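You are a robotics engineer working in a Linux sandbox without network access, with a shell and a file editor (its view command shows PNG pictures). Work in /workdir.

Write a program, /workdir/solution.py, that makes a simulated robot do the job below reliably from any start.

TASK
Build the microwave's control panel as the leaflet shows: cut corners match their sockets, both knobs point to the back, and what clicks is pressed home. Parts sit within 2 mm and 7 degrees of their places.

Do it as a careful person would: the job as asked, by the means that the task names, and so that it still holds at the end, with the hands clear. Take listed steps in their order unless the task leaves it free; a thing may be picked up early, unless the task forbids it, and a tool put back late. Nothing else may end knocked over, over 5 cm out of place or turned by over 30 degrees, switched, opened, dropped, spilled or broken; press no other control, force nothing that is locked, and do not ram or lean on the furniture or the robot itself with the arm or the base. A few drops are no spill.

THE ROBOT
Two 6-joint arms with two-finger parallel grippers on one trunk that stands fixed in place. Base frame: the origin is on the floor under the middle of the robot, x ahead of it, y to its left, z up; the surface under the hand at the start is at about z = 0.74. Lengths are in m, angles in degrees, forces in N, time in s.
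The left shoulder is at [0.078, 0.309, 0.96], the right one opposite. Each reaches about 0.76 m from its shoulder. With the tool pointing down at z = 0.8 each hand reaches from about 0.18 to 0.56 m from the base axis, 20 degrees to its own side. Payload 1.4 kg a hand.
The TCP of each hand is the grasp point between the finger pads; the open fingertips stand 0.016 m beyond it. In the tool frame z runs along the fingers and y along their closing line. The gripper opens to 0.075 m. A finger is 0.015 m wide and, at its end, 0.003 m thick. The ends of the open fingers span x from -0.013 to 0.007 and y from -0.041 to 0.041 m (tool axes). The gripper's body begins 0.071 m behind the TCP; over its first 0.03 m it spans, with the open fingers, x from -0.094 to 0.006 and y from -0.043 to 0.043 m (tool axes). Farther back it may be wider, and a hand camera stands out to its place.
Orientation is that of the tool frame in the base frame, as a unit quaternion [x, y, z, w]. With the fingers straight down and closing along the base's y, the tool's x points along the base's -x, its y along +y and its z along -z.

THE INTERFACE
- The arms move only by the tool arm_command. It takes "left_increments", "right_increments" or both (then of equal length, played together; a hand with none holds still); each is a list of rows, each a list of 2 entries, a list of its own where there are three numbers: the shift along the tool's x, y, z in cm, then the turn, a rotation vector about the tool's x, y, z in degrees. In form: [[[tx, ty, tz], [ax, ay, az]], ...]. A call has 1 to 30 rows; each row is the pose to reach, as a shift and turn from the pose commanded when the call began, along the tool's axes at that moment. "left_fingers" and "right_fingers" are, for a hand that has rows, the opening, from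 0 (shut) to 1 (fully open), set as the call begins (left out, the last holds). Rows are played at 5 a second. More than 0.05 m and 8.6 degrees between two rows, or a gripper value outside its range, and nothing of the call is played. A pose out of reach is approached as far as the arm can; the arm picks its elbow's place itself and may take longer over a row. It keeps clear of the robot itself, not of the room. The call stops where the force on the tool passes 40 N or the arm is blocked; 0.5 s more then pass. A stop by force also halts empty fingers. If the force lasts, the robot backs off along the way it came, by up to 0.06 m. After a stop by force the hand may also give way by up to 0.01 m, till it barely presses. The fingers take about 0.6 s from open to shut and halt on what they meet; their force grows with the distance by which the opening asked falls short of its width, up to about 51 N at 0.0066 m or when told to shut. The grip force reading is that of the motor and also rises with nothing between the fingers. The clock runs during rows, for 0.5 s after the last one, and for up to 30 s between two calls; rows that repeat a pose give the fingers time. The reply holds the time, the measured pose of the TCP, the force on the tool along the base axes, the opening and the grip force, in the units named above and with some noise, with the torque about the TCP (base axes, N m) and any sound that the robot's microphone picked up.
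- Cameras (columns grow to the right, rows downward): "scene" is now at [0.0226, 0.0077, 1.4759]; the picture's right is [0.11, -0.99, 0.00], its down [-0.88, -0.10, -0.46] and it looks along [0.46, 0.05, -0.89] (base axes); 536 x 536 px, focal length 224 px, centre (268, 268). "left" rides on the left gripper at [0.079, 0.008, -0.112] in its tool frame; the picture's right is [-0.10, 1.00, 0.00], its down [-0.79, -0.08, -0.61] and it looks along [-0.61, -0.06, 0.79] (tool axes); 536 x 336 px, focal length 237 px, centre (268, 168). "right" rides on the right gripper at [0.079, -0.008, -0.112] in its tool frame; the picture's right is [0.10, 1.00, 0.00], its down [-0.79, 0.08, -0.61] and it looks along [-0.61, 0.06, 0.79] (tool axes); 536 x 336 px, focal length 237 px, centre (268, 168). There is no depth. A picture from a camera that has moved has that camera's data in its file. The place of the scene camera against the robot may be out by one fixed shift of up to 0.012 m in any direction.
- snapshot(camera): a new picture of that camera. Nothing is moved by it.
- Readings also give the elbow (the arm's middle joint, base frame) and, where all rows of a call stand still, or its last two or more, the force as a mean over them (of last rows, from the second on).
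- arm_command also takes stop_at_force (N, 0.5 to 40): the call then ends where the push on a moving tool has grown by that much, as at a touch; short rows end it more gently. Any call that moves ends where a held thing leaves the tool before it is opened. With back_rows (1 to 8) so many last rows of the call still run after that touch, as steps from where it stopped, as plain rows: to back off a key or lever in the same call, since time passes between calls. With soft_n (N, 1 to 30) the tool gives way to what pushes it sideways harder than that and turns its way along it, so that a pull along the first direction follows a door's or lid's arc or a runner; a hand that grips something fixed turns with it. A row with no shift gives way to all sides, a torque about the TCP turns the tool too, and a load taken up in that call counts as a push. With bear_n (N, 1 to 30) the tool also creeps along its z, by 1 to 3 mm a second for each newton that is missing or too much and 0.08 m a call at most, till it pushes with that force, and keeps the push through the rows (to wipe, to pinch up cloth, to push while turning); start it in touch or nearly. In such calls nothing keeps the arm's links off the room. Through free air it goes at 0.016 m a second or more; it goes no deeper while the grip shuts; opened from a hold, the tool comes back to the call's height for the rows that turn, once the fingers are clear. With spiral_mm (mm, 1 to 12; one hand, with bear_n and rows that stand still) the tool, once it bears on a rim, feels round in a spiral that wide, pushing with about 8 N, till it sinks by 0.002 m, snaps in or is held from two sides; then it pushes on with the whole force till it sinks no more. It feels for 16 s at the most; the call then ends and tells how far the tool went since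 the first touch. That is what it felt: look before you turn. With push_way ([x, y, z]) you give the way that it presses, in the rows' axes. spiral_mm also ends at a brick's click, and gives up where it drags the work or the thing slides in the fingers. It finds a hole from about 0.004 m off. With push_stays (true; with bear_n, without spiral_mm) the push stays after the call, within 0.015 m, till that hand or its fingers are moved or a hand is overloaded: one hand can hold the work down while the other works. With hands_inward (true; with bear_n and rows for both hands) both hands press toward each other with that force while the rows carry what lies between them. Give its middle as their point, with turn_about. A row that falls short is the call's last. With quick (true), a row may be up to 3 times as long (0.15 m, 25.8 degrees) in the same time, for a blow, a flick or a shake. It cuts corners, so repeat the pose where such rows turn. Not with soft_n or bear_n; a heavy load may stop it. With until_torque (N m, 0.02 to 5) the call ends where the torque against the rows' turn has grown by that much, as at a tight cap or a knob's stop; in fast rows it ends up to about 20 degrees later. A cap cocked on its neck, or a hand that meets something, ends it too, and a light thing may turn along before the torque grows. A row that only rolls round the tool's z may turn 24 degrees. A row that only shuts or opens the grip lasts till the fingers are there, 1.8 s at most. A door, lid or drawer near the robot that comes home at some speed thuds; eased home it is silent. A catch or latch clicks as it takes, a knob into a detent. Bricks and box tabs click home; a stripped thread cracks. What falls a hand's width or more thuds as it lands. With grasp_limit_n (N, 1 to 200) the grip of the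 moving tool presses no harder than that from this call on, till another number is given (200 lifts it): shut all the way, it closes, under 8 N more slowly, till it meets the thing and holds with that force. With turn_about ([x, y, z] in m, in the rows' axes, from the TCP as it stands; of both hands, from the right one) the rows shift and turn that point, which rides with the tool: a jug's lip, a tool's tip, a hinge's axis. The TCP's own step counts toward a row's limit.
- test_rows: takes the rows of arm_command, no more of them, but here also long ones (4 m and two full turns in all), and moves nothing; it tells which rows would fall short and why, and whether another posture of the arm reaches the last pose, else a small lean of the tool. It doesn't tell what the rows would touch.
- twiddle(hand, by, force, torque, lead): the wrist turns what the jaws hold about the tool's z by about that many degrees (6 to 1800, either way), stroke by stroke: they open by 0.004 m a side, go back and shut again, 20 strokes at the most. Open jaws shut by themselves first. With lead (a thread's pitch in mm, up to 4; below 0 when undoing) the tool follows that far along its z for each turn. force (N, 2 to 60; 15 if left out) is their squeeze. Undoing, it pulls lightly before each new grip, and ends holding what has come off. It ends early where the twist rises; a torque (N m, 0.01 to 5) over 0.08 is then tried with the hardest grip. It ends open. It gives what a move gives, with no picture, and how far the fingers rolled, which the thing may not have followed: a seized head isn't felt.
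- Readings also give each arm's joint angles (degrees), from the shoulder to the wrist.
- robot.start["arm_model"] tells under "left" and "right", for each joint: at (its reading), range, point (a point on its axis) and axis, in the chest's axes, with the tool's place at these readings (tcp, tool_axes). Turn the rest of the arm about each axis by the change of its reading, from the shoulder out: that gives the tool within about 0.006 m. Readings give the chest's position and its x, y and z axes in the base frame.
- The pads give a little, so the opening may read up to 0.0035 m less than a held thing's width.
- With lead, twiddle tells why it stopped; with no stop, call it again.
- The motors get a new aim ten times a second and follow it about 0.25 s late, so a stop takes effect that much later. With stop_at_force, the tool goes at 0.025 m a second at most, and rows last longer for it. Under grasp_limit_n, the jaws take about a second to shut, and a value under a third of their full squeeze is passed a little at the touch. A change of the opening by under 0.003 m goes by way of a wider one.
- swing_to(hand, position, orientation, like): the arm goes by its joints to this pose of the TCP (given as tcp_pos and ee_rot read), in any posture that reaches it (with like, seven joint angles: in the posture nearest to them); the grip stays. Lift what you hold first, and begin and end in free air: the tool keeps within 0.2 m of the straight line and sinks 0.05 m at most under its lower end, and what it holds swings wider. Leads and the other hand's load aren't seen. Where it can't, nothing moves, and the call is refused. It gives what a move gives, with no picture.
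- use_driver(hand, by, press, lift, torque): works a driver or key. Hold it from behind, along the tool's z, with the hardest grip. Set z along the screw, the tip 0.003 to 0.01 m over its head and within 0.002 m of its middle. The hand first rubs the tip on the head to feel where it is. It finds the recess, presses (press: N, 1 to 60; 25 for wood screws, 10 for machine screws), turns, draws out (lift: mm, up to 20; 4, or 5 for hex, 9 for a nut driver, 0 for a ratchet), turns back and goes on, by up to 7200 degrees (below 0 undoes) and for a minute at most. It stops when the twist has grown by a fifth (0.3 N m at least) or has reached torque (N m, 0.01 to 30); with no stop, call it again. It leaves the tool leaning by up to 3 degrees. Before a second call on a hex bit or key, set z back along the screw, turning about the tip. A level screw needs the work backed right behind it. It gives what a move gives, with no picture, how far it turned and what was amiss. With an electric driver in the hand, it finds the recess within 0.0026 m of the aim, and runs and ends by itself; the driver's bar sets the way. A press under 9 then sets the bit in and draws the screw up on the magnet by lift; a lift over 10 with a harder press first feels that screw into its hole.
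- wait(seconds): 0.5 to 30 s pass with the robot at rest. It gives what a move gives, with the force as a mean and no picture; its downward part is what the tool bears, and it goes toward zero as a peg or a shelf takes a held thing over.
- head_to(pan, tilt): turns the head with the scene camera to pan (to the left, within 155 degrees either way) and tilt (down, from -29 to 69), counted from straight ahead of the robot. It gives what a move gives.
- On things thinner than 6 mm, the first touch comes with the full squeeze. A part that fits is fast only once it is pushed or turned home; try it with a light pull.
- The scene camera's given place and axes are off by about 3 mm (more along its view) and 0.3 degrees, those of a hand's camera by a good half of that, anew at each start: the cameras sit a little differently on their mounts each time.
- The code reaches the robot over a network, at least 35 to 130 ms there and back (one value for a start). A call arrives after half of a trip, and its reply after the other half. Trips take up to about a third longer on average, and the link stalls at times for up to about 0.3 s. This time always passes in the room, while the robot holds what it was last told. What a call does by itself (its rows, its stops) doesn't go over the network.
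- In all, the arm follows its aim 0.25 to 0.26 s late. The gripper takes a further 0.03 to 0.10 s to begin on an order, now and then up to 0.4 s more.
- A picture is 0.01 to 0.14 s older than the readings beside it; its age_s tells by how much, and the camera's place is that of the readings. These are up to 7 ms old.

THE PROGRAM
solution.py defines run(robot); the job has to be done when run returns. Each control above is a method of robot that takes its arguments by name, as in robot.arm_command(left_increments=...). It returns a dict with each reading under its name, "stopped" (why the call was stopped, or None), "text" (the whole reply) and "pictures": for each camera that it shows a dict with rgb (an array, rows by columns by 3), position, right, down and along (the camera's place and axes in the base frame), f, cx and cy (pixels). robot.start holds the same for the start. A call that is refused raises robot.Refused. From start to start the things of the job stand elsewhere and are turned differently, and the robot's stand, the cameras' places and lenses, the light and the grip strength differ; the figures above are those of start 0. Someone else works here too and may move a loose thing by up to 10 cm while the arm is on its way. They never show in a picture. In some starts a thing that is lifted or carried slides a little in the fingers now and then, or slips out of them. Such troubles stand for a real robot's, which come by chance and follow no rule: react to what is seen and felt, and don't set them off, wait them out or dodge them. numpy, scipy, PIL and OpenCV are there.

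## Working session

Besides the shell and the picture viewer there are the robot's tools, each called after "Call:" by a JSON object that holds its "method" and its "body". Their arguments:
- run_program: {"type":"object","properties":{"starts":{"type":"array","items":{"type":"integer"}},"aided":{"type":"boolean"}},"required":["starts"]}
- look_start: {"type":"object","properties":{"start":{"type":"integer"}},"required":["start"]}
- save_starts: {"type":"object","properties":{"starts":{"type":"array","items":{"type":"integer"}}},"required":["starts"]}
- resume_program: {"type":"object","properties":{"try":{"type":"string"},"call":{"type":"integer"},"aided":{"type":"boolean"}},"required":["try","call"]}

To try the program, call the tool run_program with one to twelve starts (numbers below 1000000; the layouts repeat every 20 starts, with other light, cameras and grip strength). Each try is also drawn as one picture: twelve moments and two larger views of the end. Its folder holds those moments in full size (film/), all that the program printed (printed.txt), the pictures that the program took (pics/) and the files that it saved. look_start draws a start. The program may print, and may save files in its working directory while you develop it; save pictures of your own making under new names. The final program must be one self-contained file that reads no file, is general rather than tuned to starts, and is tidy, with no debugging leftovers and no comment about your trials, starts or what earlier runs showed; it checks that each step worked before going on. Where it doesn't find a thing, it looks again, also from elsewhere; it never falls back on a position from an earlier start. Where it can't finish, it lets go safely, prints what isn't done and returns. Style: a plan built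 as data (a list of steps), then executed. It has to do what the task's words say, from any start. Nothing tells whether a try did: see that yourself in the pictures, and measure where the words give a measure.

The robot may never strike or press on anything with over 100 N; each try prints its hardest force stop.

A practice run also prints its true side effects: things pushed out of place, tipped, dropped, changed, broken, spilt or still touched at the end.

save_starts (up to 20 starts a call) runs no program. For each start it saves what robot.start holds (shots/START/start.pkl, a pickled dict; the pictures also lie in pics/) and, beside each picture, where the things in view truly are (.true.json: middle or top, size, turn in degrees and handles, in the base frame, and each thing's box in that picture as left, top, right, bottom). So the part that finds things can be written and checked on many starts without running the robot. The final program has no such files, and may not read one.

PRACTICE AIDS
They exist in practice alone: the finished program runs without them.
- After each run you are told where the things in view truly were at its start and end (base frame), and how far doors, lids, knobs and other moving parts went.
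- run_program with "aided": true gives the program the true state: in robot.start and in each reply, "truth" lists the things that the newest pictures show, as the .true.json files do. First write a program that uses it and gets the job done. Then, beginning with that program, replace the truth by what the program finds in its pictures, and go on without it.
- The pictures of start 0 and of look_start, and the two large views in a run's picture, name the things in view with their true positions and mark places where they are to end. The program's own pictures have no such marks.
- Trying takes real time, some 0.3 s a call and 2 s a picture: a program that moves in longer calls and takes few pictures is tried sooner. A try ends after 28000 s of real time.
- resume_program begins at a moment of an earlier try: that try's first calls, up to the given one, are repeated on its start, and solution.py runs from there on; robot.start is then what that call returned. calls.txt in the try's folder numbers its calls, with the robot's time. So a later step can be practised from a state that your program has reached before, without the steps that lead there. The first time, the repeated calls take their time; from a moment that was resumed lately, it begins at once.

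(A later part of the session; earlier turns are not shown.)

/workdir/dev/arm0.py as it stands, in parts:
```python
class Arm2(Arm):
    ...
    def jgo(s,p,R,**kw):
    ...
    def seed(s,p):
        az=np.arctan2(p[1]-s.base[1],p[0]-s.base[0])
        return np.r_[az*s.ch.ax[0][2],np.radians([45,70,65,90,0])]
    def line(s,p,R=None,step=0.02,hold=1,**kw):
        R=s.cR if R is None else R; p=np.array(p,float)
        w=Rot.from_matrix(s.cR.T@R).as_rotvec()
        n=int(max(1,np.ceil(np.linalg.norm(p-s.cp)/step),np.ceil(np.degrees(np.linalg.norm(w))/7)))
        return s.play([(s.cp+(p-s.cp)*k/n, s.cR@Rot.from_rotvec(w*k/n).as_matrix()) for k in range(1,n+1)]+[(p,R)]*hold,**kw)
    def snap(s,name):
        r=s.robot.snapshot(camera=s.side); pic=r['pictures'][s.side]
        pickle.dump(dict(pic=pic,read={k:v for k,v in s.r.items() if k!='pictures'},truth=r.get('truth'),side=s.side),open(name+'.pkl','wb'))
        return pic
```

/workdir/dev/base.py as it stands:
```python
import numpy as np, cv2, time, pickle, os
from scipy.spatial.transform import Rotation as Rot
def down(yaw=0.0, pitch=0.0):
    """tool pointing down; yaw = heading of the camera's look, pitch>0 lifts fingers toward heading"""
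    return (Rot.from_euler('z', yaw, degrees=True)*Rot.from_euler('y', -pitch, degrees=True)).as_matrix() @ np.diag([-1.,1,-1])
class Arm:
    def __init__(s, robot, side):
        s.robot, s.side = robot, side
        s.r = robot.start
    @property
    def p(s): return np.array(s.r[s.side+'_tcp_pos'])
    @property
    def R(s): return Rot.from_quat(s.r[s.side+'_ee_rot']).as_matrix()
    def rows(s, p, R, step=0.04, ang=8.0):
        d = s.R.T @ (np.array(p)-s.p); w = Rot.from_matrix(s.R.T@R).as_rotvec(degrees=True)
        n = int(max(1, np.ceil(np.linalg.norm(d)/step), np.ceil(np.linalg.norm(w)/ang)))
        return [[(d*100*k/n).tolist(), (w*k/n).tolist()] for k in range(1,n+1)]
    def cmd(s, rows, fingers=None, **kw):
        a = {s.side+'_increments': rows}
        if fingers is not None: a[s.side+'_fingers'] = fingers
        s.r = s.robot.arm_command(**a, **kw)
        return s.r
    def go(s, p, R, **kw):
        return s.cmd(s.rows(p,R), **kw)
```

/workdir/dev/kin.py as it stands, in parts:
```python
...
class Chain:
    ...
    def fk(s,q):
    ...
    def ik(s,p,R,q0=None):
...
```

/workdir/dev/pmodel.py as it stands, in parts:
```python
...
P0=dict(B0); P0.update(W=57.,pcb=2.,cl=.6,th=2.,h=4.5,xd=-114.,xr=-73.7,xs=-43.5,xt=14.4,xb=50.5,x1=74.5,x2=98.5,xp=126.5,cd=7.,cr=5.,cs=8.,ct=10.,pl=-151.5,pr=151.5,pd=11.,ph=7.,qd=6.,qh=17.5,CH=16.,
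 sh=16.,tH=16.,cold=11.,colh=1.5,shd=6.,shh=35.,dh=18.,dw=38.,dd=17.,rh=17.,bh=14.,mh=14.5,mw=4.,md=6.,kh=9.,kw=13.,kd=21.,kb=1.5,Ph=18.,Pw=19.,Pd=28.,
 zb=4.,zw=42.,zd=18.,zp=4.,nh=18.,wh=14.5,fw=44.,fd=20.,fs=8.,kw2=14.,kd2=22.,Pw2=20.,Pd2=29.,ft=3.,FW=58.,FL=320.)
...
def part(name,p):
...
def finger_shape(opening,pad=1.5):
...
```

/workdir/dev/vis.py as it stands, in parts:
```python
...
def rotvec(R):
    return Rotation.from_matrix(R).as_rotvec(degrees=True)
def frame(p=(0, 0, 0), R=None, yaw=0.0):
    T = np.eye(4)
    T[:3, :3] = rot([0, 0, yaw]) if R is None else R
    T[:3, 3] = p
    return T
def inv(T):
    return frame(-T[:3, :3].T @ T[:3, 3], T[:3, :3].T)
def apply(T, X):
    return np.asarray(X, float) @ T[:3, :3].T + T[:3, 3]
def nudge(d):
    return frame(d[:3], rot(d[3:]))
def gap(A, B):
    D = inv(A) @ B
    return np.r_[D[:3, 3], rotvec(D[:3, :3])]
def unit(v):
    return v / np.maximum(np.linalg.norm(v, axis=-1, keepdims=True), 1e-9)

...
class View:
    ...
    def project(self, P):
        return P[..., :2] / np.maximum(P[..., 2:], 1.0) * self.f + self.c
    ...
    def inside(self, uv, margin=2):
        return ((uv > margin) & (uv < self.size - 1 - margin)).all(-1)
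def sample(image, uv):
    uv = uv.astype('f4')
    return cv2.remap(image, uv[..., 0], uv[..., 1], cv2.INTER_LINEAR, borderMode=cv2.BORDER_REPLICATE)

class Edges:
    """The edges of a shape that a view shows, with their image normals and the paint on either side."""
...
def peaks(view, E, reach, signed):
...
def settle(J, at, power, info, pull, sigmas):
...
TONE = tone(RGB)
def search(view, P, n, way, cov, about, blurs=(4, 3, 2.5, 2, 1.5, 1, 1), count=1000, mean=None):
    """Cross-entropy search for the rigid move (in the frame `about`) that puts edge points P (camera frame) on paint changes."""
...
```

```bash
cd /workdir/dev
cat > /tmp/init.py <<'EOF'
import sys,pickle,glob,time; sys.path.insert(0,'/workdir/dev')
from pmodel import *; from mont import mont
np.set_printoptions(precision=1,suppress=True,linewidth=200)
boards=pickle.load(open('/tmp/boards.pkl','rb'))
SH={}
def sh(n):
    if n not in SH: SH[n]=part(n,P0)
    return SH[n]
FS=finger_shape(75,3)
data=[]
for run,s in (('005_start0',0),('006_start2',2),('006_start13',13)):
    st=pickle.load(open(f'/workdir/shots/{s}/start.pkl','rb'))
    base={(t['name'],tuple(t['centre'])):t for c in('scene','left','right') for t in __import__('json').load(open(f'/workdir/shots/{s}/pics/000_{c}.true.json'))['things']}
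    for f in sorted(glob.glob(f'/workdir/runs/{run}/*.pkl')):
        d=pickle.load(open(f,'rb')); v=View(d['pic']); side=d['side']
        Tt=frame(np.array(d['read'][side+'_tcp_pos'])*1000,Rotation.from_quat(d['read'][side+'_ee_rot']).as_matrix()); hid=[(FS,inv(v.read)@Tt)]
        objs=[(t['name'],frame([t['centre'][0]*1000,t['centre'][1]*1000,740],yaw=t['yaw'])) for t in (d['truth'] or base.values()) if t['name'] not in('line fuse','leaflet')]
        b=boards[s]; objs.append(('board',frame([b[0],b[1],756],yaw=b[2])))
        C=v.read
        for cov,bl in (([7,7,7,2.5,2.5,2.5],(6,5,4,3,2.5,2)),([2,2,2,.7,.7,.7],(2,1.5,1.2,1))):
            P=[];N=[];Wy=[];names=[]
            for n,T in objs:
                Tc=inv(C)@T
                if n not in('board','fascia') and not(v.inside(v.project(Tc[:3,3])) and Tc[2,3]<450): continue
                E=Edges(v,sh(n),Tc,hid); k=np.flatnonzero(E.pa!=E.pb); k=k[::max(1,len(k)//(120 if n=='board' else 40))]
                if len(k)>10: names.append(n)
                P.append(apply(Tc,sh(n).X[E.idx[k]])); N.append(E.n[k]); Wy.append(unit(TONE[np.maximum(E.pb[k],0)]-TONE[np.maximum(E.pa[k],0)]))
            if len(names)<3: break
            M,sc=search(v,np.vstack(P),np.vstack(N),np.vstack(Wy),np.diag(np.array(cov)**2.),frame([0,0,100]),bl)
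            C=C@inv(M)
        if len(names)<3: continue
        data.append(dict(f=f,s=s,side=side,C=C,objs=objs,hid=hid[0][1],score=sc,names=names))
print(len(data),np.round(sorted(d['score'] for d in data),2))
pickle.dump(data,open('/tmp/init.pkl','wb'))
EOF
time python3 /tmp/init.py
```

```text
119 [0.3 0.3 0.3 0.3 0.3 0.3 0.3 0.3 0.3 0.3 0.3 0.3 0.3 0.3 0.4 0.4 0.4 0.4 0.4 0.4 0.4 0.4 0.4 0.4 0.4 0.4 0.4 0.4 0.4 0.4 0.4 0.4 0.4 0.4 0.4 0.4 0.4 0.4 0.4 0.4 0.4 0.4 0.4 0.4 0.4 0.4 0.4 0.4 0.4
 0.4 0.4 0.4 0.4 0.4 0.4 0.4 0.4 0.4 0.4 0.4 0.4 0.4 0.5 0.5 0.5 0.5 0.5 0.5 0.5 0.5 0.5 0.5 0.5 0.5 0.5 0.5 0.5 0.5 0.5 0.5 0.5 0.5 0.5 0.5 0.5 0.5 0.5 0.5 0.5 0.5 0.5 0.5 0.5 0.5 0.5 0.6 0.6 0.6
 0.6 0.6 0.6 0.6 0.6 0.6 0.6 0.6 0.6 0.6 0.6 0.6 0.6 0.6 0.6 0.6 0.6 0.7 0.7 0.7 0.7]
real	0m58.575s
user	1m22.454s
sys	0m5.166s
```

```bash
cd /workdir/dev; cat > ba.py <<'EOF'
import sys,pickle,glob,time; sys.path.insert(0,'/workdir/dev')
from pmodel import *; from mont import mont
np.set_printoptions(precision=2,suppress=True,linewidth=200)
data=pickle.load(open('/tmp/init.pkl','rb'))
FS=finger_shape(75,3)
p=dict(P0); keys=[k for k in p if k not in('ch','bias','yd','yr','ys','yt','yb','y1','y2','yp')]
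O={}
for d in data:
    d['v']=View(pickle.load(open(d['f'],'rb'))['pic']); d['ids']=[]
    for n,T in d['objs']:
        if n in d['names']:
            k=(d['s'],n,tuple(T[:3,3].round())); O.setdefault(k,dict(T=T,T0=T,i=len(O))); d['ids'].append(k)
names=sorted({k[1] for k in O}); nk=len(keys); n=nk+3*len(O)
uses={}
for nm in names:
    X=part(nm,p).X; uses[nm]=[]
    for k in keys:
        q=dict(p); q[k]+=1e-4; Y=part(nm,q).X
        if Y.shape!=X.shape or np.abs(Y-X).max()>1e-9: uses[nm].append(k)
for it in range(8):
    SH={nm:part(nm,p) for nm in names}; dX={}
    for nm in names:
        dX[nm]=[]
        for k in uses[nm]:
            q=dict(p); q[k]+=1e-7; dX[nm].append((part(nm,q).X-SH[nm].X)/1e-7)
        dX[nm]=np.array(dX[nm]).reshape(-1,*SH[nm].X.shape)
    A=np.zeros((n,n)); b=np.zeros(n)
    for i,k in enumerate(keys): A[i,i]+=4 if it>1 else 1e6; b[i]+=1*(P0[k]-p[k])
    for k,o in O.items():
        g=gap(o['T'],o['T0'])[[0,1,5]]; w=0.01 if k[1]=='board' else 60; j=nk+3*o['i']
        A[j:j+3,j:j+3]+=np.eye(3)*w; b[j:j+3]+=w*g
    rs=[]
    for d in data:
        v=d['v']; C=d['C']; JJ=[];JS=[];AT=[];PW=[]; reach=4 if it<2 else 2.5
        for k in d['ids']:
            o=O[k]; T=inv(C)@(o['T']+(np.eye(4)[:,[2]]@np.eye(4)[[3]]*(p['CH']-16) if k[1]=='board' else 0)); S=SH[k[1]]
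            E=Edges(v,S,T,[(FS,d['hid'])])
            if not len(E.idx): continue
            at,m=peaks(v,E,reach,k[1]=='board'); pw=np.minimum(m/40,1)**2*np.where(E.pa!=E.pb,1,0 if k[1]=='board' else 0.5)[:,None]
            P=apply(T,S.X[E.idx]); g=E.J[:,:3]@T[:3,:3].T
            JJ.append(np.c_[g,np.radians(np.cross(P,g))]); Js=np.zeros((len(P),n))
            Js[:,[keys.index(u) for u in uses[k[1]]]]=np.einsum('knj,nj->nk',dX[k[1]][:,E.idx],E.J[:,:3])
            if k[1]=='board': Js[:,keys.index('CH')]+=E.J[:,2]
            Js[:,nk+3*o['i']:nk+3*o['i']+3]=E.J[:,[0,1,5]]; JS.append(Js); AT.append(at); PW.append(pw)
        J=np.vstack(JJ);Js=np.vstack(JS);at=np.vstack(AT)
        dd,H,w=settle(J,at,np.vstack(PW),np.eye(6)*1e-2,np.zeros(6),np.geomspace(reach/2,0.7 if it>2 else 1.1,6))
        d['C']=C@inv(nudge(dd)); W=w.sum(1); r=(w*at).sum(1)/np.maximum(W,1e-9)-J@dd; d['q']=W.mean(); d['H']=H
        rs.append((np.sqrt((W*r*r).sum()/W.sum()),W.mean()))
        if W.mean()<0.36: continue
        Hp=J.T@(J*W[:,None]); Cc=Js.T@(J*W[:,None])
        A+=Js.T@(Js*W[:,None])-Cc@np.linalg.solve(Hp,Cc.T); b+=Js.T@(W*r)-Cc@np.linalg.solve(Hp,J.T@(W*r))
    x=np.linalg.solve(A,b)*(1.0 if it<7 else 0)
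    for k,e in zip(keys,x): p[k]+=e
    for o in O.values(): e=x[nk+3*o['i']:][:3]; o['T']=o['T']@nudge([e[0],e[1],0,0,0,e[2]])
    print(it,np.mean(rs,0),(np.array(rs)[:,1]<0.36).sum(),flush=True)
print({k:round(float(p[k]),2) for k in keys})
print(np.std([gap(o['T'],o['T0'])[[0,1,5]] for k,o in O.items() if k[1]!='board'],0),[(k[0],gap(np.eye(4),o['T'])) for k,o in O.items() if k[1]=='board'])
for d in data: del d['v']
pickle.dump((p,O,data),open('/workdir/dev/ba.pkl','wb'))
EOF
time python3 ba.py
```

```text
0 [0.69 0.62] 0
1 [0.65 0.63] 0
2 [0.62 0.63] 0
3 [0.49 0.59] 2
4 [0.48 0.6 ] 2
5 [0.47 0.6 ] 1
6 [0.46 0.6 ] 1
7 [0.46 0.61] 1
{'L': 319.12, 'W': 57.49, 'pcb': 1.41, 'cl': 0.67, 'th': 1.93, 'h': 4.73, 'xd': -113.94, 'xr': -73.76, 'xs': -43.74, 'xt': 14.06, 'xb': 49.98, 'x1': 73.88, 'x2': 97.86, 'xp': 125.92, 'cd': 7.0, 'cr': 5.17, 'cs': 8.11, 'ct': 9.89, 'pl': -151.0, 'pr': 150.81, 'pd': 11.14, 'ph': 7.52, 'qd': 6.01, 'qh': 18.12, 'CL': 329.08, 'CW': 67.31, 'CH': 16.56, 'sh': 15.89, 'tH': 15.89, 'cold': 11.29, 'colh': 1.8, 'shd': 5.53, 'shh': 33.85, 'dh': 16.46, 'dw': 37.85, 'dd': 15.88, 'rh': 16.38, 'bh': 13.03, 'mh': 13.41, 'mw': 4.0, 'md': 5.96, 'kh': 8.7, 'kw': 13.72, 'kd': 19.84, 'kb': 1.47, 'Ph': 18.04, 'Pw': 18.66, 'Pd': 26.72, 'zb': 3.1, 'zw': 42.76, 'zd': 18.27, 'zp': 3.44, 'nh': 16.98, 'wh': 13.71, 'fw': 43.61, 'fd': 19.71, 'fs': 8.04, 'kw2': 14.79, 'kd2': 20.68, 'Pw2': 19.72, 'Pd2': 27.84, 'ft': 2.78, 'FW': 58.31, 'FL': 320.01}
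[0.28 0.3  0.12] [(0, array([495.43, -20.52, 756.  ,   0.  ,   0.  , -88.66])), (2, array([504.97,  91.79, 756.  ,  -0.  ,  -0.  , -90.03])), (13, array([504.78,  79.99, 756.  ,   0.  ,   0.  , -89.97]))]
real	1m25.024s
user	2m14.539s
sys	0m5.715s
```

```bash
cd /workdir/dev
cat > /tmp/am.py <<'EOF'
import sys,pickle; sys.path.insert(0,'/workdir/dev')
from vis import *; from kin import Chain
np.set_printoptions(precision=2,suppress=True,linewidth=200)
p,O,data=pickle.load(open('/workdir/dev/ba.pkl','rb'))
G={}
for d in data:
    if d['q']<0.5: continue
    r=pickle.load(open(d['f'],'rb')); side=d['side']; st=pickle.load(open(f"/workdir/shots/{d['s']}/start.pkl",'rb')); ch=Chain(st,side)
    q=np.radians([r['read'][side+'_joint angles'][i] for i in Chain.IDX]); a,R,J,P=ch.fk(q)
    Tt=frame(np.array(r['read'][side+'_tcp_pos'])*1000,Rotation.from_quat(r['read'][side+'_ee_rot']).as_matrix())
    v=View(r['pic']); X=inv(Tt)@v.read; Tr=d['C']@inv(X)
    e=np.r_[(Tr[:3,3]-Tt[:3,3])/1000,np.radians(rotvec(Tr[:3,:3]@Tt[:3,:3].T))]
    G.setdefault((d['s'],side),[]).append((np.degrees(q),np.degrees(np.linalg.solve(J,e)),e[:3]*1000,gap(Tt,frame(a*1000,R)),np.sqrt(np.diag(np.linalg.inv(d['H']))),d['f'].split('/')[-1][:-4]))
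for k in [(0,'left'),(2,'right')]:
    print(k)
    for g in G[k]: print(g[0].round(0),g[1],g[2].round(1),g[5][-8:])
for k,g in G.items(): print(k,len(g),np.mean([x[1] for x in g],0),np.std([x[1] for x in g],0),np.abs([x[3] for x in g]).max(0))
EOF
python3 /tmp/am.py
```

```text
(0, 'left')
[21. 48. 77. 40. 96. 21.] [ 1.73 -5.18  9.04 -6.09  2.15  1.58] [-14.7  -4.1   2.9] b20
[28. 54. 67. 45. 96. 26.] [ 1.62 -5.6  10.27 -7.06  2.28  1.63] [-13.1  -2.7   2.1] b21
[ 32.  40. 108.  -9. 111.  24.] [ 0.75 -0.97  1.41 -1.79  0.79 -0.68] [-2.  -3.2  4.8] b23
[ 20.  41. 106.  -4.  64. -30.] [ 1.8  -3.81  6.9  -6.47  3.62  1.58] [-12.2  -2.    5.4] b24
[ 23.  56.  66.  26. 102.  19.] [ 0.69 -2.1   3.98 -3.6   0.9  -0.85] [-2.8 -2.8  3.2] b26
[25. 58. 64. 21. 88. -3.] [ 1.27 -6.42 11.63 -7.61  3.73  0.47] [-13.4   3.3   7.8] b27
(2, 'right')
[-15.  42.  95.  58.  90.  -0.] [ 0.59  2.27 -2.95  2.74  0.69  2.32] [ 2.1  2.5 -0.8] ezel12_0
[-16.   5. 160. -24.  90.   0.] [ 0.27  3.45 -2.34  1.42  0.62  2.36] [ 2.3  0.7 -8.9] ezel12_3
[38. 68. 45. 82. 90.  0.] [-0.38  3.93 -6.2   4.83  1.23  1.52] [ 1.9 -5.  -2.3] unger4_0
[ 42.  42.  92.  47.  90. -54.] [-0.9   2.01 -2.03  2.57  0.95  1.42] [ 1.7 -9.5 -4.2] unger4_1
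[32. 42. 92. 47. 90. 54.] [-0.58  2.02 -2.14  2.41  1.08  1.27] [ 2.4 -6.1 -5.3] unger4_2
[ 37.  23. 135. -16.  90.   0.] [-1.03  2.25 -1.99  2.34  0.46  0.97] [  3.7  -6.7 -10. ] unger4_3
[23. 69. 43. 83. 90.  0.] [-0.33  2.15 -3.5   2.8   1.37  2.02] [ 0.7 -4.9 -0.8] knob14_0
[ 28.  42.  90.  48.  90. -55.] [-0.39  2.23 -2.61  2.79  1.27  1.6 ] [ 0.  -6.3 -3.4] knob14_1
[18. 42. 91. 47. 90. 54.] [-0.43  2.24 -2.82  3.04  0.46  1.15] [ 0.7 -3.7 -3.8] knob14_2
[ 23.  23. 134. -16.  90.   1.] [-0.82  2.44 -2.41  2.48  0.36  1.27] [ 3.  -4.9 -9.6] knob14_3
[20. 50. 79. 65. 90. -0.] [-0.08  1.68 -2.2   2.04  1.15  1.87] [ 0.9 -2.2 -1.2] itch10_0
[ 26.  31. 111.  39.  90. -53.] [-1.03  1.9  -1.76  2.05  0.23  0.94] [-0.2 -6.9 -3.7] itch10_1
[ 14.  30. 112.  39.  90.  54.] [-0.4   2.05 -2.01  2.1   0.65  1.27] [ 0.9 -3.4 -4.2] itch10_2
[ 20.  13. 150. -22.  90.   0.] [-0.83  2.72 -2.01  1.63  0.38  1.23] [ 2.4 -4.3 -9.2] itch10_3
[  8.  66.  42.  66.  82. -58.] [-0.09  3.83 -6.43  4.88  0.83  1.91] [-2.6 -2.9 -4.6] knob13_1
[ 47.  63.  50.  67.  90. -55.] [-0.59  2.73 -3.57  3.25  1.33  1.55] [ 2.4 -9.3 -5.7] eycap3_1
[38. 63. 50. 67. 90. 55.] [-0.53  2.56 -3.43  3.3   1.11  1.23] [ 2.  -7.6 -6.4] eycap3_2
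[ 42.  37. 110.  -5.  90.   0.] [-0.98  2.22 -2.36  2.87  0.41  0.91] [  4.7  -7.5 -11.2] eycap3_3
[ 6. 48. 83. 64. 90.  0.] [ 0.09  1.15 -1.48  1.39  1.05  2.13] [ 0.2 -0.9 -0.7] eycap2_0
[ -0.  29. 114.  38.  90.  53.] [-0.35  2.16 -2.14  2.16  0.15  1.18] [ 0.5 -1.8 -3.9] eycap2_2
[  5.  11. 152. -23.  90.   0.] [-0.69  3.1  -2.35  1.58  0.05  1.28] [ 2.7 -2.8 -9.3] eycap2_3
(0, 'right') 5 [ 0.53 -1.3   2.97 -1.77  0.67 -3.24] [0.22 1.63 3.23 2.56 0.29 0.45] [0.58 0.38 0.5  0.1  0.14 0.09]
(0, 'left') 6 [ 1.31 -4.01  7.21 -5.44  2.25  0.62] [0.45 1.94 3.57 2.06 1.16 1.06] [0.65 0.68 0.34 0.15 0.07 0.1 ]
(2, 'left') 22 [ 0.17 -1.66  1.38  0.03  1.48  1.22] [0.48 0.82 1.51 1.2  0.31 0.37] [0.75 0.45 0.38 0.13 0.17 0.09]
(2, 'right') 21 [-0.45  2.43 -2.8   2.6   0.75  1.5 ] [0.42 0.66 1.26 0.91 0.41 0.43] [1.11 0.57 0.47 0.16 0.16 0.13]
(13, 'left') 18 [-0.49 -3.27  6.46 -5.83 -0.85  2.56] [0.5  2.51 5.21 2.74 0.54 0.42] [0.57 0.49 0.5  0.09 0.11 0.12]
(13, 'right') 27 [-0.01 -1.36  2.93 -2.15  0.38  1.68] [0.3  2.54 5.19 2.77 0.59 0.29] [0.74 0.5  0.72 0.13 0.11 0.17]
```

```bash
cd /workdir/dev; cat > am.py <<'EOF'
import sys,pickle; sys.path.insert(0,'/workdir/dev')
from vis import *; from kin import Chain
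np.set_printoptions(precision=2,suppress=True,linewidth=200)
def skew(a): return np.array([[0,-a[2],a[1]],[a[2],0,-a[0]],[-a[1],a[0],0]])
def row(ch,r,side,C,H):
    q=np.radians([r['read'][side+'_joint angles'][i] for i in Chain.IDX]); a,R,J,P=ch.fk(q)
    v=View(r['pic']); C0=v.read; c=C0[:3,3]; P=P*1000; W=J[3:].T; Rc=C0[:3,:3]
    tw=lambda w,p:np.r_[Rc.T@np.radians(np.cross(w,c-p)),Rc.T@w]
    Jc=np.array([tw(W[j],P[j]) for j in range(6)]).T
    tr=lambda d:np.r_[Rc.T@d,0,0,0]
    coms=[(P[1]+P[2])/2,(P[2]+P[3])/2,P[4],(P[5]+a*1000)/2]; ms=[1.4,1.0,0.8,0.7]; first=[1,2,3,5]
    tau=np.array([sum(m*W[j]@np.cross((x-P[j])/1000,[0,0,-9.8]) for x,m,f in zip(coms,ms,first) if f>=j) for j in range(6)])
    B=dict(off=(Jc,2.),cam=(np.diag([1.2,1.2,1.2,.15,.15,.15]),1.),base=(np.array([tr(e) for e in np.eye(3)]+[tw(e,P[0])*.2 for e in np.eye(3)]).T,3.),
      link=(np.array([tr(unit(P[2]-P[1])),tr(unit(P[3]-P[2])),tr(R[:,2])]).T,3.),gain=(Jc*(q-np.radians([20,45,80,45,90,0])),1.),tau=(Jc*tau*[0,.3,.3,1,1,1],1.),
      sin=(np.c_[Jc*np.sin(q),Jc*np.cos(q)],1.),sin2=(np.c_[Jc*np.sin(2*q),Jc*np.cos(2*q)],.5),sgn=(Jc*np.tanh(tau/0.05),.5),tool=(np.array([tr(e) for e in R.T]+[tw(e,a*1000) for e in R.T]).T,3.))
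    cov=np.linalg.inv(H)*4+np.diag([.3,.3,.3,.1,.1,.1])**2
    return dict(B=B,e=gap(C0,C),L=np.linalg.cholesky(np.linalg.inv(cov)).T,q=np.degrees(q),tau=tau,Jc=Jc,tip=inv(C0)[:3]@np.r_[a*1000,1],Rc=Rc)
def fit(g,terms,loo=True):
    A=[np.hstack([x['B'][t][0]*x['B'][t][1] for t in terms]) for x in g]; w=np.ones(len(g))
    for it in range(6):
        N=sum(wi*(x['L']@a).T@(x['L']@a) for wi,x,a in zip(w,g,A))+np.eye(A[0].shape[1]); b=sum(wi*(x['L']@a).T@(x['L']@x['e']) for wi,x,a in zip(w,g,A))
        s=np.linalg.solve(N,b); r=np.array([np.linalg.norm(x['L']@(x['e']-a@s)) for x,a in zip(g,A)]); w0=w; w=1/(1+(r/5)**2)
    out=[]
    for wi,x,a in zip(w0,g,A):
        La=x['L']@a; si=np.linalg.solve(N-wi*La.T@La,b-wi*La.T@x['L']@x['e']); e=x['e']-a@si
        out.append(np.r_[x['Rc']@(e[:3]+np.radians(np.cross(e[3:],x['tip']))),x['Rc']@e[3:]])
    return s,np.array(out)
if __name__=='__main__':
    p,O,data=pickle.load(open('/workdir/dev/ba.pkl','rb')); G={}
    for d in data:
        if d['q']<0.45: continue
        r=pickle.load(open(d['f'],'rb')); side=d['side']; ch=Chain(pickle.load(open(f"/workdir/shots/{d['s']}/start.pkl",'rb')),side)
        G.setdefault((d['s'],side),[]).append(row(ch,r,side,d['C'],d['H']))
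    for terms in (['off'],['off','cam'],['off','cam','base'],['off','cam','tool'],['off','cam','link'],['off','cam','gain'],['off','cam','tau'],['off','cam','sgn'],['off','cam','sin'],['off','cam','tau','gain'],['off','cam','tau','base'],['off','cam','tau','base','link','gain','sin','sin2','sgn']):
        print(terms,np.median(np.abs(np.vstack([fit(g,terms)[1] for g in G.values()])),0)*1.48)
    for k,g in G.items():
        s,o=fit(g,['off','cam','tau']); print(k,len(g),s,np.median(np.abs(o),0)*1.48)
EOF
python3 am.py
```

```text
['off'] [2.46 2.   1.73 0.32 0.51 0.26]
['off', 'cam'] [1.83 1.54 1.24 0.29 0.5  0.26]
['off', 'cam', 'base'] [0.82 1.12 0.62 0.2  0.38 0.26]
['off', 'cam', 'tool'] [1.85 1.6  1.37 0.3  0.43 0.26]
['off', 'cam', 'link'] [1.25 1.57 1.02 0.31 0.46 0.28]
['off', 'cam', 'gain'] [1.48 1.24 0.98 0.31 0.39 0.27]
['off', 'cam', 'tau'] [1.49 1.59 0.96 0.31 0.45 0.25]
['off', 'cam', 'sgn'] [1.63 1.46 1.34 0.27 0.48 0.25]
['off', 'cam', 'sin'] [1.2  1.22 1.08 0.32 0.4  0.25]
['off', 'cam', 'tau', 'gain'] [0.99 1.23 0.97 0.31 0.35 0.27]
['off', 'cam', 'tau', 'base'] [0.73 1.17 0.48 0.18 0.32 0.25]
['off', 'cam', 'tau', 'base', 'link', 'gain', 'sin', 'sin2', 'sgn'] [0.73 1.04 0.61 0.17 0.22 0.19]
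(0, 'right') 10 [ 0.26 -1.74  1.54 -2.14  0.42 -1.76  0.46 -0.65  2.17  1.8   0.18 -0.21  0.    0.19  1.47  2.08  0.62  0.02] [1.62 1.37 1.43 0.4  0.45 0.19]
(0, 'left') 12 [ 0.3  -1.06  0.74 -1.63  0.48 -0.25 -1.64 -0.34 -0.29  0.19  0.3   0.82  0.   -0.02  1.41  0.04  0.37  0.  ] [11.63  1.75  1.63  0.35  1.25  1.3 ]
(2, 'left') 23 [ 0.21 -0.62  0.39 -0.08  0.78  0.69  0.66 -1.4  -4.81 -2.36  0.18 -0.18  0.    0.27 -0.26  0.6  -2.36 -0.18] [0.53 0.81 0.44 0.25 0.12 0.32]
(2, 'right') 22 [-0.26  1.51 -1.43  1.18  0.43  0.69 -0.17 -0.08  0.39 -0.38  0.24  0.28  0.   -0.34  0.51  0.11 -1.75 -0.08] [1.81 2.54 1.42 0.52 0.3  0.21]
(13, 'left') 19 [-0.31 -1.64  0.28 -1.72 -0.49  1.19 -0.5  -3.14  2.48  0.06  0.08  0.08  0.    0.22  2.19  0.06  0.07  0.04] [2.85 2.86 1.61 0.45 0.65 0.25]
(13, 'right') 27 [-0.06 -0.69  0.35 -0.39  0.13  0.78  0.25 -2.13  1.89 -1.    0.1   0.04  0.    0.2   0.14  0.51 -0.42 -0.09] [1.06 1.19 0.85 0.19 0.37 0.19]
```

```bash
cd /workdir
cat > dev/e1.py <<'EOF'
def find_board(pic):
    v=View(pic)
    X,Y=np.meshgrid(np.arange(350,700,2.),np.arange(-350,350,2.),indexing='ij')
    im=sample(v.rgb,v.project(apply(inv(v.read),np.stack([X,Y,X*0+756],-1))))
    g=np.clip((im[...,1]-np.maximum(im[...,0],im[...,2]))/(im[...,1]+20)*6,0,1)
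    r=cv2.boxFilter(g,-1,(160,29)); i=np.unravel_index(r.argmax(),r.shape)
    return np.array([X[i],Y[i]])/1000
def run(robot):
    b=find_board(robot.start['pictures']['scene']); print(b)
    rng=np.random.default_rng(1); k=0; log=[]
    A={s:Arm2(robot,s) for s in ('left','right')}
    for side,sg in (('right',-1),('left',1)): A[side].jgo([0.28,sg*0.42,0.95],down(0,10))
    def rec(a,tag):
        log.append(dict(tag=tag,side=a.side,cp=a.cp.copy(),cR=a.cR.copy(),read={k:v for k,v in a.r.items() if k!='pictures'}))
    for side,sg in (('right',-1),('left',1)):
        a=A[side]; n=0
        while n<36:
            hd=rng.uniform(-60,60)-sg*15; pt=rng.uniform(0,33); z=rng.uniform(0.80,0.90)
            h=np.array([np.cos(np.radians(hd)),np.sin(np.radians(hd))])
            aim=b+[0,rng.uniform(-0.09,0.09)]
            p=np.r_[aim-h*(z-0.76)*np.tan(np.radians(pt+30))*rng.uniform(0.3,1),z]
            if a.ch.ik(p,down(hd,pt),a.seed(p))[1]<6: continue
            a.jgo(p,down(hd,pt)); rec(a,f'c{k:03d}'); a.snap(f'c{k:03d}'); k+=1; n+=1
        p=np.r_[b+[0,sg*0.06],0.80]; a.jgo(p,down(0,25)); rec(a,'s')
        for ax in range(3):
            for i,dd in enumerate([1]*7+[-1]*10+[1]*3):
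                a.line(a.cp+np.eye(3)[ax]*dd*0.0015,hold=0); rec(a,f's{ax}')
                if i%3==0: a.snap(f'c{k:03d}'); log[-1]['pic']=k; k+=1
        for i in range(3): a.r=robot.wait(seconds=1.0); rec(a,'w')
        a.line(a.cp+[0,0,0.05]); a.jgo([0.28,sg*0.42,0.95],down(0,10))
    pickle.dump(log,open('log.pk','wb'))
EOF
cat dev/base.py dev/kin.py dev/arm0.py dev/vis.py dev/e1.py > solution.py
```

```text
(no output)
```

Call:
{"method": "run_program", "body": {"starts": [7,18,9]}}

```text
start 7: the program ran to its end; ended at 282 s after 320 calls; force stops 0; side effects: none; picture: runs/007_start7/film.png
truly, at the start (base frame, m): power selector middle [0.411, 0.013, 0.758], turned 33.0 degrees; clockwork timer middle [0.547, 0.222, 0.758], turned -45.0 degrees; stop keycap middle [0.395, -0.086, 0.751], turned -157.0 degrees; start keycap middle [0.433, -0.267, 0.751], turned -130.0 degrees; door plunger middle [0.231, -0.306, 0.756], turned -40.0 degrees; display module middle [0.563, 0.406, 0.749], turned -96.0 degrees; relay middle [0.62, 0.369, 0.748], turned -107.0 degrees; buzzer middle [0.631, 0.247, 0.747], turned -157.0 degrees; line fuse middle [0.552, 0.292, 0.755], turned -105.0 degrees; microswitch middle [0.424, -0.384, 0.748], turned -156.0 degrees; microswitch middle [0.311, -0.07, 0.748], turned 83.0 degrees; fascia middle [0.635, -0.014, 0.748], turned -89.0 degrees; display bezel middle [0.597, -0.393, 0.746], turned 40.0 degrees; small knob middle [0.422, -0.544, 0.749], turned -165.0 degrees; large knob middle [0.498, -0.292, 0.749], turned 16.0 degrees; grooved block middle [0.552, 0.292, 0.747], turned -105.0 degrees
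truly, at the end (base frame, m): power selector middle [0.411, 0.013, 0.758], turned 33.0 degrees; clockwork timer middle [0.547, 0.222, 0.758], turned -45.0 degrees; stop keycap middle [0.395, -0.086, 0.751], turned -157.0 degrees; start keycap middle [0.433, -0.267, 0.751], turned -130.0 degrees; door plunger middle [0.231, -0.306, 0.756], turned -40.0 degrees; display module middle [0.563, 0.406, 0.749], turned -96.0 degrees; relay middle [0.62, 0.369, 0.748], turned -107.0 degrees; buzzer middle [0.631, 0.247, 0.747], turned -157.0 degrees; microswitch middle [0.424, -0.384, 0.748], turned -156.0 degrees; microswitch middle [0.311, -0.07, 0.748], turned 83.0 degrees; fascia middle [0.635, -0.014, 0.748], turned -89.0 degrees; display bezel middle [0.597, -0.393, 0.746], turned 40.0 degrees; small knob middle [0.422, -0.544, 0.749], turned -165.0 degrees; large knob middle [0.498, -0.292, 0.749], turned 16.0 degrees; grooved block middle [0.552, 0.292, 0.747], turned -105.0 degrees
[ 0.504 -0.014]

start 18: the program ran to its end; ended at 272 s after 320 calls; force stops 0; side effects: none; picture: runs/007_start18/film.png
truly, at the start (base frame, m): power selector middle [0.48, 0.47, 0.758], turned 130.0 degrees; stop keycap middle [0.484, -0.167, 0.751], turned 156.0 degrees; start keycap middle [0.382, -0.138, 0.751], turned -7.0 degrees; door plunger middle [0.363, -0.027, 0.756], turned -145.0 degrees; display module middle [0.391, 0.097, 0.749], turned 86.0 degrees; relay middle [0.33, 0.275, 0.748], turned 82.0 degrees; buzzer middle [0.416, 0.17, 0.747], turned 18.0 degrees; line fuse middle [0.42, 0.381, 0.755], turned -50.0 degrees; microswitch middle [0.321, -0.283, 0.748], turned 159.0 degrees; fascia middle [0.611, 0.071, 0.748], turned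 -88.0 degrees; display bezel middle [0.412, -0.21, 0.746], turned 169.0 degrees; small knob middle [0.432, -0.135, 0.749], turned -5.0 degrees; large knob middle [0.573, -0.19, 0.749], turned -156.0 degrees; grooved block middle [0.42, 0.381, 0.747], turned -50.0 degrees
truly, at the end (base frame, m): power selector middle [0.48, 0.47, 0.758], turned 130.0 degrees; clockwork timer middle [0.563, 0.352, 0.758], turned 108.0 degrees; stop keycap middle [0.484, -0.167, 0.751], turned 156.0 degrees; start keycap middle [0.382, -0.138, 0.751], turned -7.0 degrees; door plunger middle [0.363, -0.027, 0.756], turned -145.0 degrees; display module middle [0.391, 0.097, 0.749], turned 86.0 degrees; relay middle [0.33, 0.275, 0.748], turned 82.0 degrees; microswitch middle [0.671, 0.029, 0.748], turned 11.0 degrees; microswitch middle [0.321, -0.283, 0.748], turned 159.0 degrees; fascia middle [0.611, 0.071, 0.748], turned -88.0 degrees; display bezel middle [0.412, -0.21, 0.746], turned 169.0 degrees; small knob middle [0.432, -0.135, 0.749], turned -5.0 degrees; large knob middle [0.573, -0.19, 0.749], turned -156.0 degrees; grooved block middle [0.42, 0.381, 0.747], turned -50.0 degrees
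[0.498 0.088]

start 9: the program ran to its end; ended at 302 s after 320 calls; force stops 0; side effects: none; picture: runs/007_start9/film.png
truly, at the start (base frame, m): power selector middle [0.488, 0.436, 0.758], turned 77.0 degrees; clockwork timer middle [0.581, 0.277, 0.758], turned 0.0 degrees; stop keycap middle [0.391, -0.269, 0.751], turned -37.0 degrees; start keycap middle [0.435, 0.085, 0.751], turned -52.0 degrees; door plunger middle [0.496, -0.31, 0.756], turned -51.0 degrees; display module middle [0.279, 0.244, 0.749], turned -93.0 degrees; relay middle [0.347, 0.353, 0.748], turned -176.0 degrees; buzzer middle [0.575, 0.066, 0.747], turned -25.0 degrees; line fuse middle [0.405, 0.161, 0.755], turned -65.0 degrees; microswitch middle [0.565, -0.077, 0.748], turned 159.0 degrees; microswitch middle [0.704, -0.247, 0.748], turned 179.0 degrees; fascia middle [0.654, -0.048, 0.748], turned 86.0 degrees; display bezel middle [0.38, -0.113, 0.746], turned 112.0 degrees; small knob middle [0.65, -0.264, 0.749], turned -155.0 degrees; large knob middle [0.783, -0.246, 0.749], turned -65.0 degrees; grooved block middle [0.405, 0.161, 0.747], turned -65.0 degrees
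truly, at the end (base frame, m): power selector middle [0.488, 0.436, 0.758], turned 77.0 degrees; clockwork timer middle [0.581, 0.277, 0.758], turned 0.0 degrees; stop keycap middle [0.391, -0.269, 0.751], turned -37.0 degrees; start keycap middle [0.435, 0.085, 0.751], turned -52.0 degrees; door plunger middle [0.496, -0.31, 0.756], turned -51.0 degrees; display module middle [0.279, 0.244, 0.749], turned -93.0 degrees; relay middle [0.347, 0.353, 0.748], turned -176.0 degrees; buzzer middle [0.575, 0.066, 0.747], turned -25.0 degrees; microswitch middle [0.575, -0.173, 0.748], turned 159.0 degrees; microswitch middle [0.704, -0.247, 0.748], turned 179.0 degrees; fascia middle [0.654, -0.048, 0.748], turned 86.0 degrees; display bezel middle [0.38, -0.113, 0.746], turned 112.0 degrees; small knob middle [0.65, -0.264, 0.749], turned -155.0 degrees; large knob middle [0.783, -0.246, 0.749], turned -65.0 degrees; grooved block middle [0.405, 0.161, 0.747], turned -65.0 degrees
[ 0.5  -0.03]
```

```bash
cd /workdir/dev; cat > /tmp/t.py <<'EOF'
import sys,pickle; sys.path.insert(0,'/workdir/dev')
from vis import *; from kin import Chain
np.set_printoptions(precision=2,suppress=True,linewidth=200)
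for s in (7,18):
  log=pickle.load(open(f'/workdir/runs/007_start{s}/log.pk','rb'))
  for side in('right','left'):
    ch=Chain(pickle.load(open(f'/workdir/shots/{s}/start.pkl','rb')),side); rows=[]; last=None
    for l in log:
        if l['side']!=side: continue
        r=l['read']; p=np.array(r[side+'_tcp_pos']); R=Rotation.from_quat(r[side+'_ee_rot']).as_matrix(); q=np.radians([r[side+'_joint angles'][i] for i in Chain.IDX])
        qm=ch.ik(p,R,q)[0]; qc=ch.ik(l['cp'],l['cR'],q)[0]
        if l['tag'][0]=='c':
            if last is not None: rows.append(np.r_[np.degrees(qm-qc),np.sign(qc-last),(p-l['cp'])*1000])
        elif s==7 and side=='right' and l['tag'] in ('s','s0','s2','w'): print(l['tag'],l['cp']*1000,(p*1000),np.degrees(qm-qc),r[side+'_ft_force'])
        last=qc
    rows=np.array(rows); print(s,side,'pos',rows[:,12:].mean(0),rows[:,12:].std(0))
    for j in range(6):
        c=np.polyfit(rows[:,6+j],rows[:,j],1); print('   j',j,c,np.std(rows[:,j]-np.polyval(c,rows[:,6+j])).round(2),end='')
    print()
EOF
python3 /tmp/t.py
```

```text
s [504. -74. 800.] [501.1 -72.2 803.4] [ 0.25 -0.99  1.03 -0.42 -0.34 -0.3 ] [-3.6, -2.6, 0.5]
s0 [505.5 -74.  800. ] [503.7 -71.2 803.6] [ 0.29 -0.7   0.45 -0.11 -0.3  -0.15] [-3.2, -1.0, 1.0]
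s0 [507. -74. 800.] [506.  -71.4 804.2] [ 0.24 -0.7   0.34 -0.1  -0.25 -0.11] [-2.7, -1.0, 0.1]
s0 [508.5 -74.  800. ] [507.  -71.4 803.4] [ 0.27 -0.72  0.58 -0.31 -0.24 -0.08] [-3.9, -1.3, 0.8]
s0 [510. -74. 800.] [508.3 -71.5 803.5] [ 0.29 -0.65  0.4  -0.03 -0.16  0.05] [-4.1, -1.4, -0.3]
s0 [511.5 -74.  800. ] [510.  -71.  803.7] [ 0.29 -0.63  0.31 -0.02 -0.26  0.07] [-4.1, -1.3, 0.2]
s0 [513. -74. 800.] [511.2 -71.2 804.4] [ 0.3  -0.85  0.58 -0.16 -0.2   0.07] [-4.1, -1.7, 0.4]
s0 [514.5 -74.  800. ] [512.8 -71.  804.5] [ 0.35 -0.77  0.41  0.   -0.06  0.21] [-3.9, -2.1, 0.7]
s0 [513. -74. 800.] [512.8 -71.  804.6] [ 0.27 -0.49 -0.14  0.25 -0.09  0.13] [-2.3, -0.7, 0.1]
s0 [511.5 -74.  800. ] [512.5 -70.5 804.7] [ 0.25 -0.21 -0.68  0.51 -0.1   0.12] [-0.2, 0.3, 0.3]
s0 [510. -74. 800.] [512.  -70.6 804.4] [ 0.17  0.08 -1.16  0.79 -0.18  0.06] [1.5, 0.1, 0.9]
s0 [508.5 -74.  800. ] [510.7 -71.4 802.9] [ 0.07  0.37 -1.39  0.96 -0.21 -0.01] [0.0, 1.5, 0.4]
s0 [507. -74. 800.] [506.7 -72.9 798.5] [ 0.05  0.57 -0.8   0.69 -0.25 -0.09] [2.0, 0.7, 0.4]
s0 [505.5 -74.  800. ] [505.3 -73.2 797.3] [ 0.01  0.89 -1.15  0.98 -0.3  -0.21] [1.4, 1.7, -0.5]
s0 [504. -74. 800.] [503.  -73.7 794.9] [ 0.02  1.04 -0.87  0.7  -0.25 -0.19] [4.4, 3.7, -1.7]
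s0 [502.5 -74.  800. ] [502.1 -74.4 795. ] [-0.07  1.19 -1.2   1.01 -0.23 -0.28] [3.2, 1.5, -0.8]
s0 [501. -74. 800.] [499.8 -74.8 795. ] [-0.13  1.03 -0.91  0.93 -0.4  -0.29] [5.1, 2.4, -1.0]
s0 [499.5 -74.  800. ] [498.1 -75.6 794.5] [-0.2   0.96 -0.64  0.73 -0.41 -0.25] [3.1, 1.9, -0.5]
s0 [501. -74. 800.] [498.2 -75.8 794.3] [-0.14  0.7  -0.12  0.48 -0.39 -0.19] [1.4, -0.3, -0.5]
s0 [502.5 -74.  800. ] [498.3 -75.7 794.3] [-0.05  0.45  0.33  0.29 -0.35 -0.1 ] [-1.2, -0.5, -0.3]
s0 [504. -74. 800.] [500.9 -74.8 796.4] [ 0.    0.26  0.23  0.24 -0.26  0.01] [-0.8, 0.1, -0.9]
s2 [504.  -74.  801.5] [501.9 -74.8 796.3] [-0.03  0.5   0.22 -0.11 -0.21 -0.04] [-0.8, -0.4, -1.3]
s2 [504. -74. 803.] [501.6 -74.7 796.5] [ 0.03  0.63  0.31 -0.28 -0.11 -0.11] [1.4, 0.3, -1.7]
s2 [504.  -74.  804.5] [500.3 -75.2 796.4] [ 0.05  0.7   0.5  -0.27 -0.13 -0.17] [0.1, -0.5, -1.4]
s2 [504. -74. 806.] [501.2 -74.8 797.7] [ 0.06  0.85  0.3  -0.31 -0.06 -0.07] [-0.3, -0.7, -1.3]
s2 [504.  -74.  807.5] [500.8 -75.1 797.8] [ 0.03  0.95  0.44 -0.45 -0.12 -0.08] [-0.1, -0.2, -0.6]
s2 [504. -74. 809.] [500.9 -75.  799. ] [ 0.05  1.13  0.16 -0.19 -0.06 -0.05] [-1.0, -0.4, 0.1]
s2 [504.  -74.  810.5] [501.5 -74.6 801.2] [ 0.06  1.    0.27 -0.43 -0.06 -0.07] [0.7, 0.6, -1.3]
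s2 [504. -74. 809.] [501.5 -74.6 801.2] [ 0.06  0.87  0.14 -0.17 -0.06 -0.07] [0.7, -0.2, -1.7]
s2 [504.  -74.  807.5] [501.6 -74.8 801.1] [ 0.04  0.74  0.04  0.06 -0.07 -0.1 ] [0.8, -1.1, -0.6]
s2 [504. -74. 806.] [501.5 -74.5 801. ] [ 0.07  0.62 -0.1   0.32 -0.05 -0.06] [0.8, 0.5, -0.6]
s2 [504.  -74.  804.5] [501.8 -74.5 801.1] [ 0.06  0.53 -0.32  0.63 -0.06 -0.08] [0.2, -0.4, -0.5]
s2 [504. -74. 803.] [502.3 -74.4 801.1] [-0.01  0.3  -0.24  0.55 -0.2  -0.03] [0.3, -0.7, -0.1]
s2 [504.  -74.  801.5] [503.9 -73.7 801.8] [ 0.01  0.11 -0.31  0.35 -0.12 -0.19] [2.9, 0.6, -0.5]
s2 [504. -74. 800.] [504.7 -74.2 801.6] [-0.09  0.08 -0.58  0.65 -0.11 -0.06] [4.2, 1.4, 0.0]
s2 [504.  -74.  798.5] [504.8 -74.3 800.4] [-0.12 -0.09 -0.31  0.36 -0.16 -0.09] [3.5, 1.3, 0.1]
s2 [504. -74. 797.] [504.5 -73.1 800. ] [ 0.01 -0.24 -0.27  0.34 -0.19 -0.09] [1.4, 1.3, 0.4]
s2 [504.  -74.  795.5] [505.8 -72.9 800.2] [-0.05 -0.35 -0.44  0.35 -0.21 -0.17] [0.5, 0.6, 0.9]
s2 [504. -74. 797.] [505.8 -73.  800.4] [-0.06 -0.23 -0.33  0.12 -0.21 -0.18] [-0.2, -0.8, -0.2]
s2 [504.  -74.  798.5] [505.6 -72.5 800.4] [ 0.01 -0.07 -0.25 -0.11 -0.19 -0.12] [-1.1, 0.1, 0.2]
s2 [504. -74. 800.] [505.4 -72.6 800.5] [ 0.03  0.14 -0.32 -0.09 -0.13 -0.09] [-1.9, 0.9, 0.0]
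w [504. -74. 800.] [505.4 -72.6 800.4] [ 0.03  0.15 -0.32 -0.11 -0.13 -0.09] [-0.6, 0.0, 0.5]
w [504. -74. 800.] [505.4 -72.6 800.4] [ 0.03  0.15 -0.32 -0.11 -0.13 -0.09] [-0.8, -0.5, -0.6]
w [504. -74. 800.] [505.4 -72.6 800.4] [ 0.03  0.15 -0.32 -0.11 -0.13 -0.09] [0.8, -0.5, 0.0]
7 right pos [-0.31  0.18 -0.58] [1.59 2.26 4.6 ]
   j 0 [-0.26 -0.  ] 0.1   j 1 [-0.72 -0.01] 0.37   j 2 [-0.56  0.11] 0.43   j 3 [-0.36 -0.02] 0.32   j 4 [-0.37 -0.04] 0.15   j 5 [-0.38  0.08] 0.13
7 left pos [-1.71  1.28 -4.09] [2.53 2.48 5.98]
   j 0 [-0.19  0.02] 0.11   j 1 [-0.58  0.2 ] 0.56   j 2 [-0.1   0.43] 0.82   j 3 [-0.13 -0.13] 0.71   j 4 [-0.37 -0.01] 0.13   j 5 [-0.46  0.01] 0.17
18 right pos [-0.61 -0.22 -2.28] [1.87 2.6  6.22]
   j 0 [-0.25 -0.01] 0.08   j 1 [-1.17 -0.06] 0.92   j 2 [-1.1   0.43] 1.47   j 3 [-0.69 -0.17] 0.99   j 4 [-0.4 -0.1] 0.18   j 5 [-0.39 -0.01] 0.13
18 left pos [0.01 0.05 0.8 ] [1.85 1.81 4.24]
   j 0 [-0.18  0.01] 0.1   j 1 [-0.74 -0.08] 0.38   j 2 [-0.58  0.19] 0.47   j 3 [-0.37 -0.04] 0.32   j 4 [-0.48 -0.  ] 0.15   j 5 [-0.36  0.05] 0.14
```

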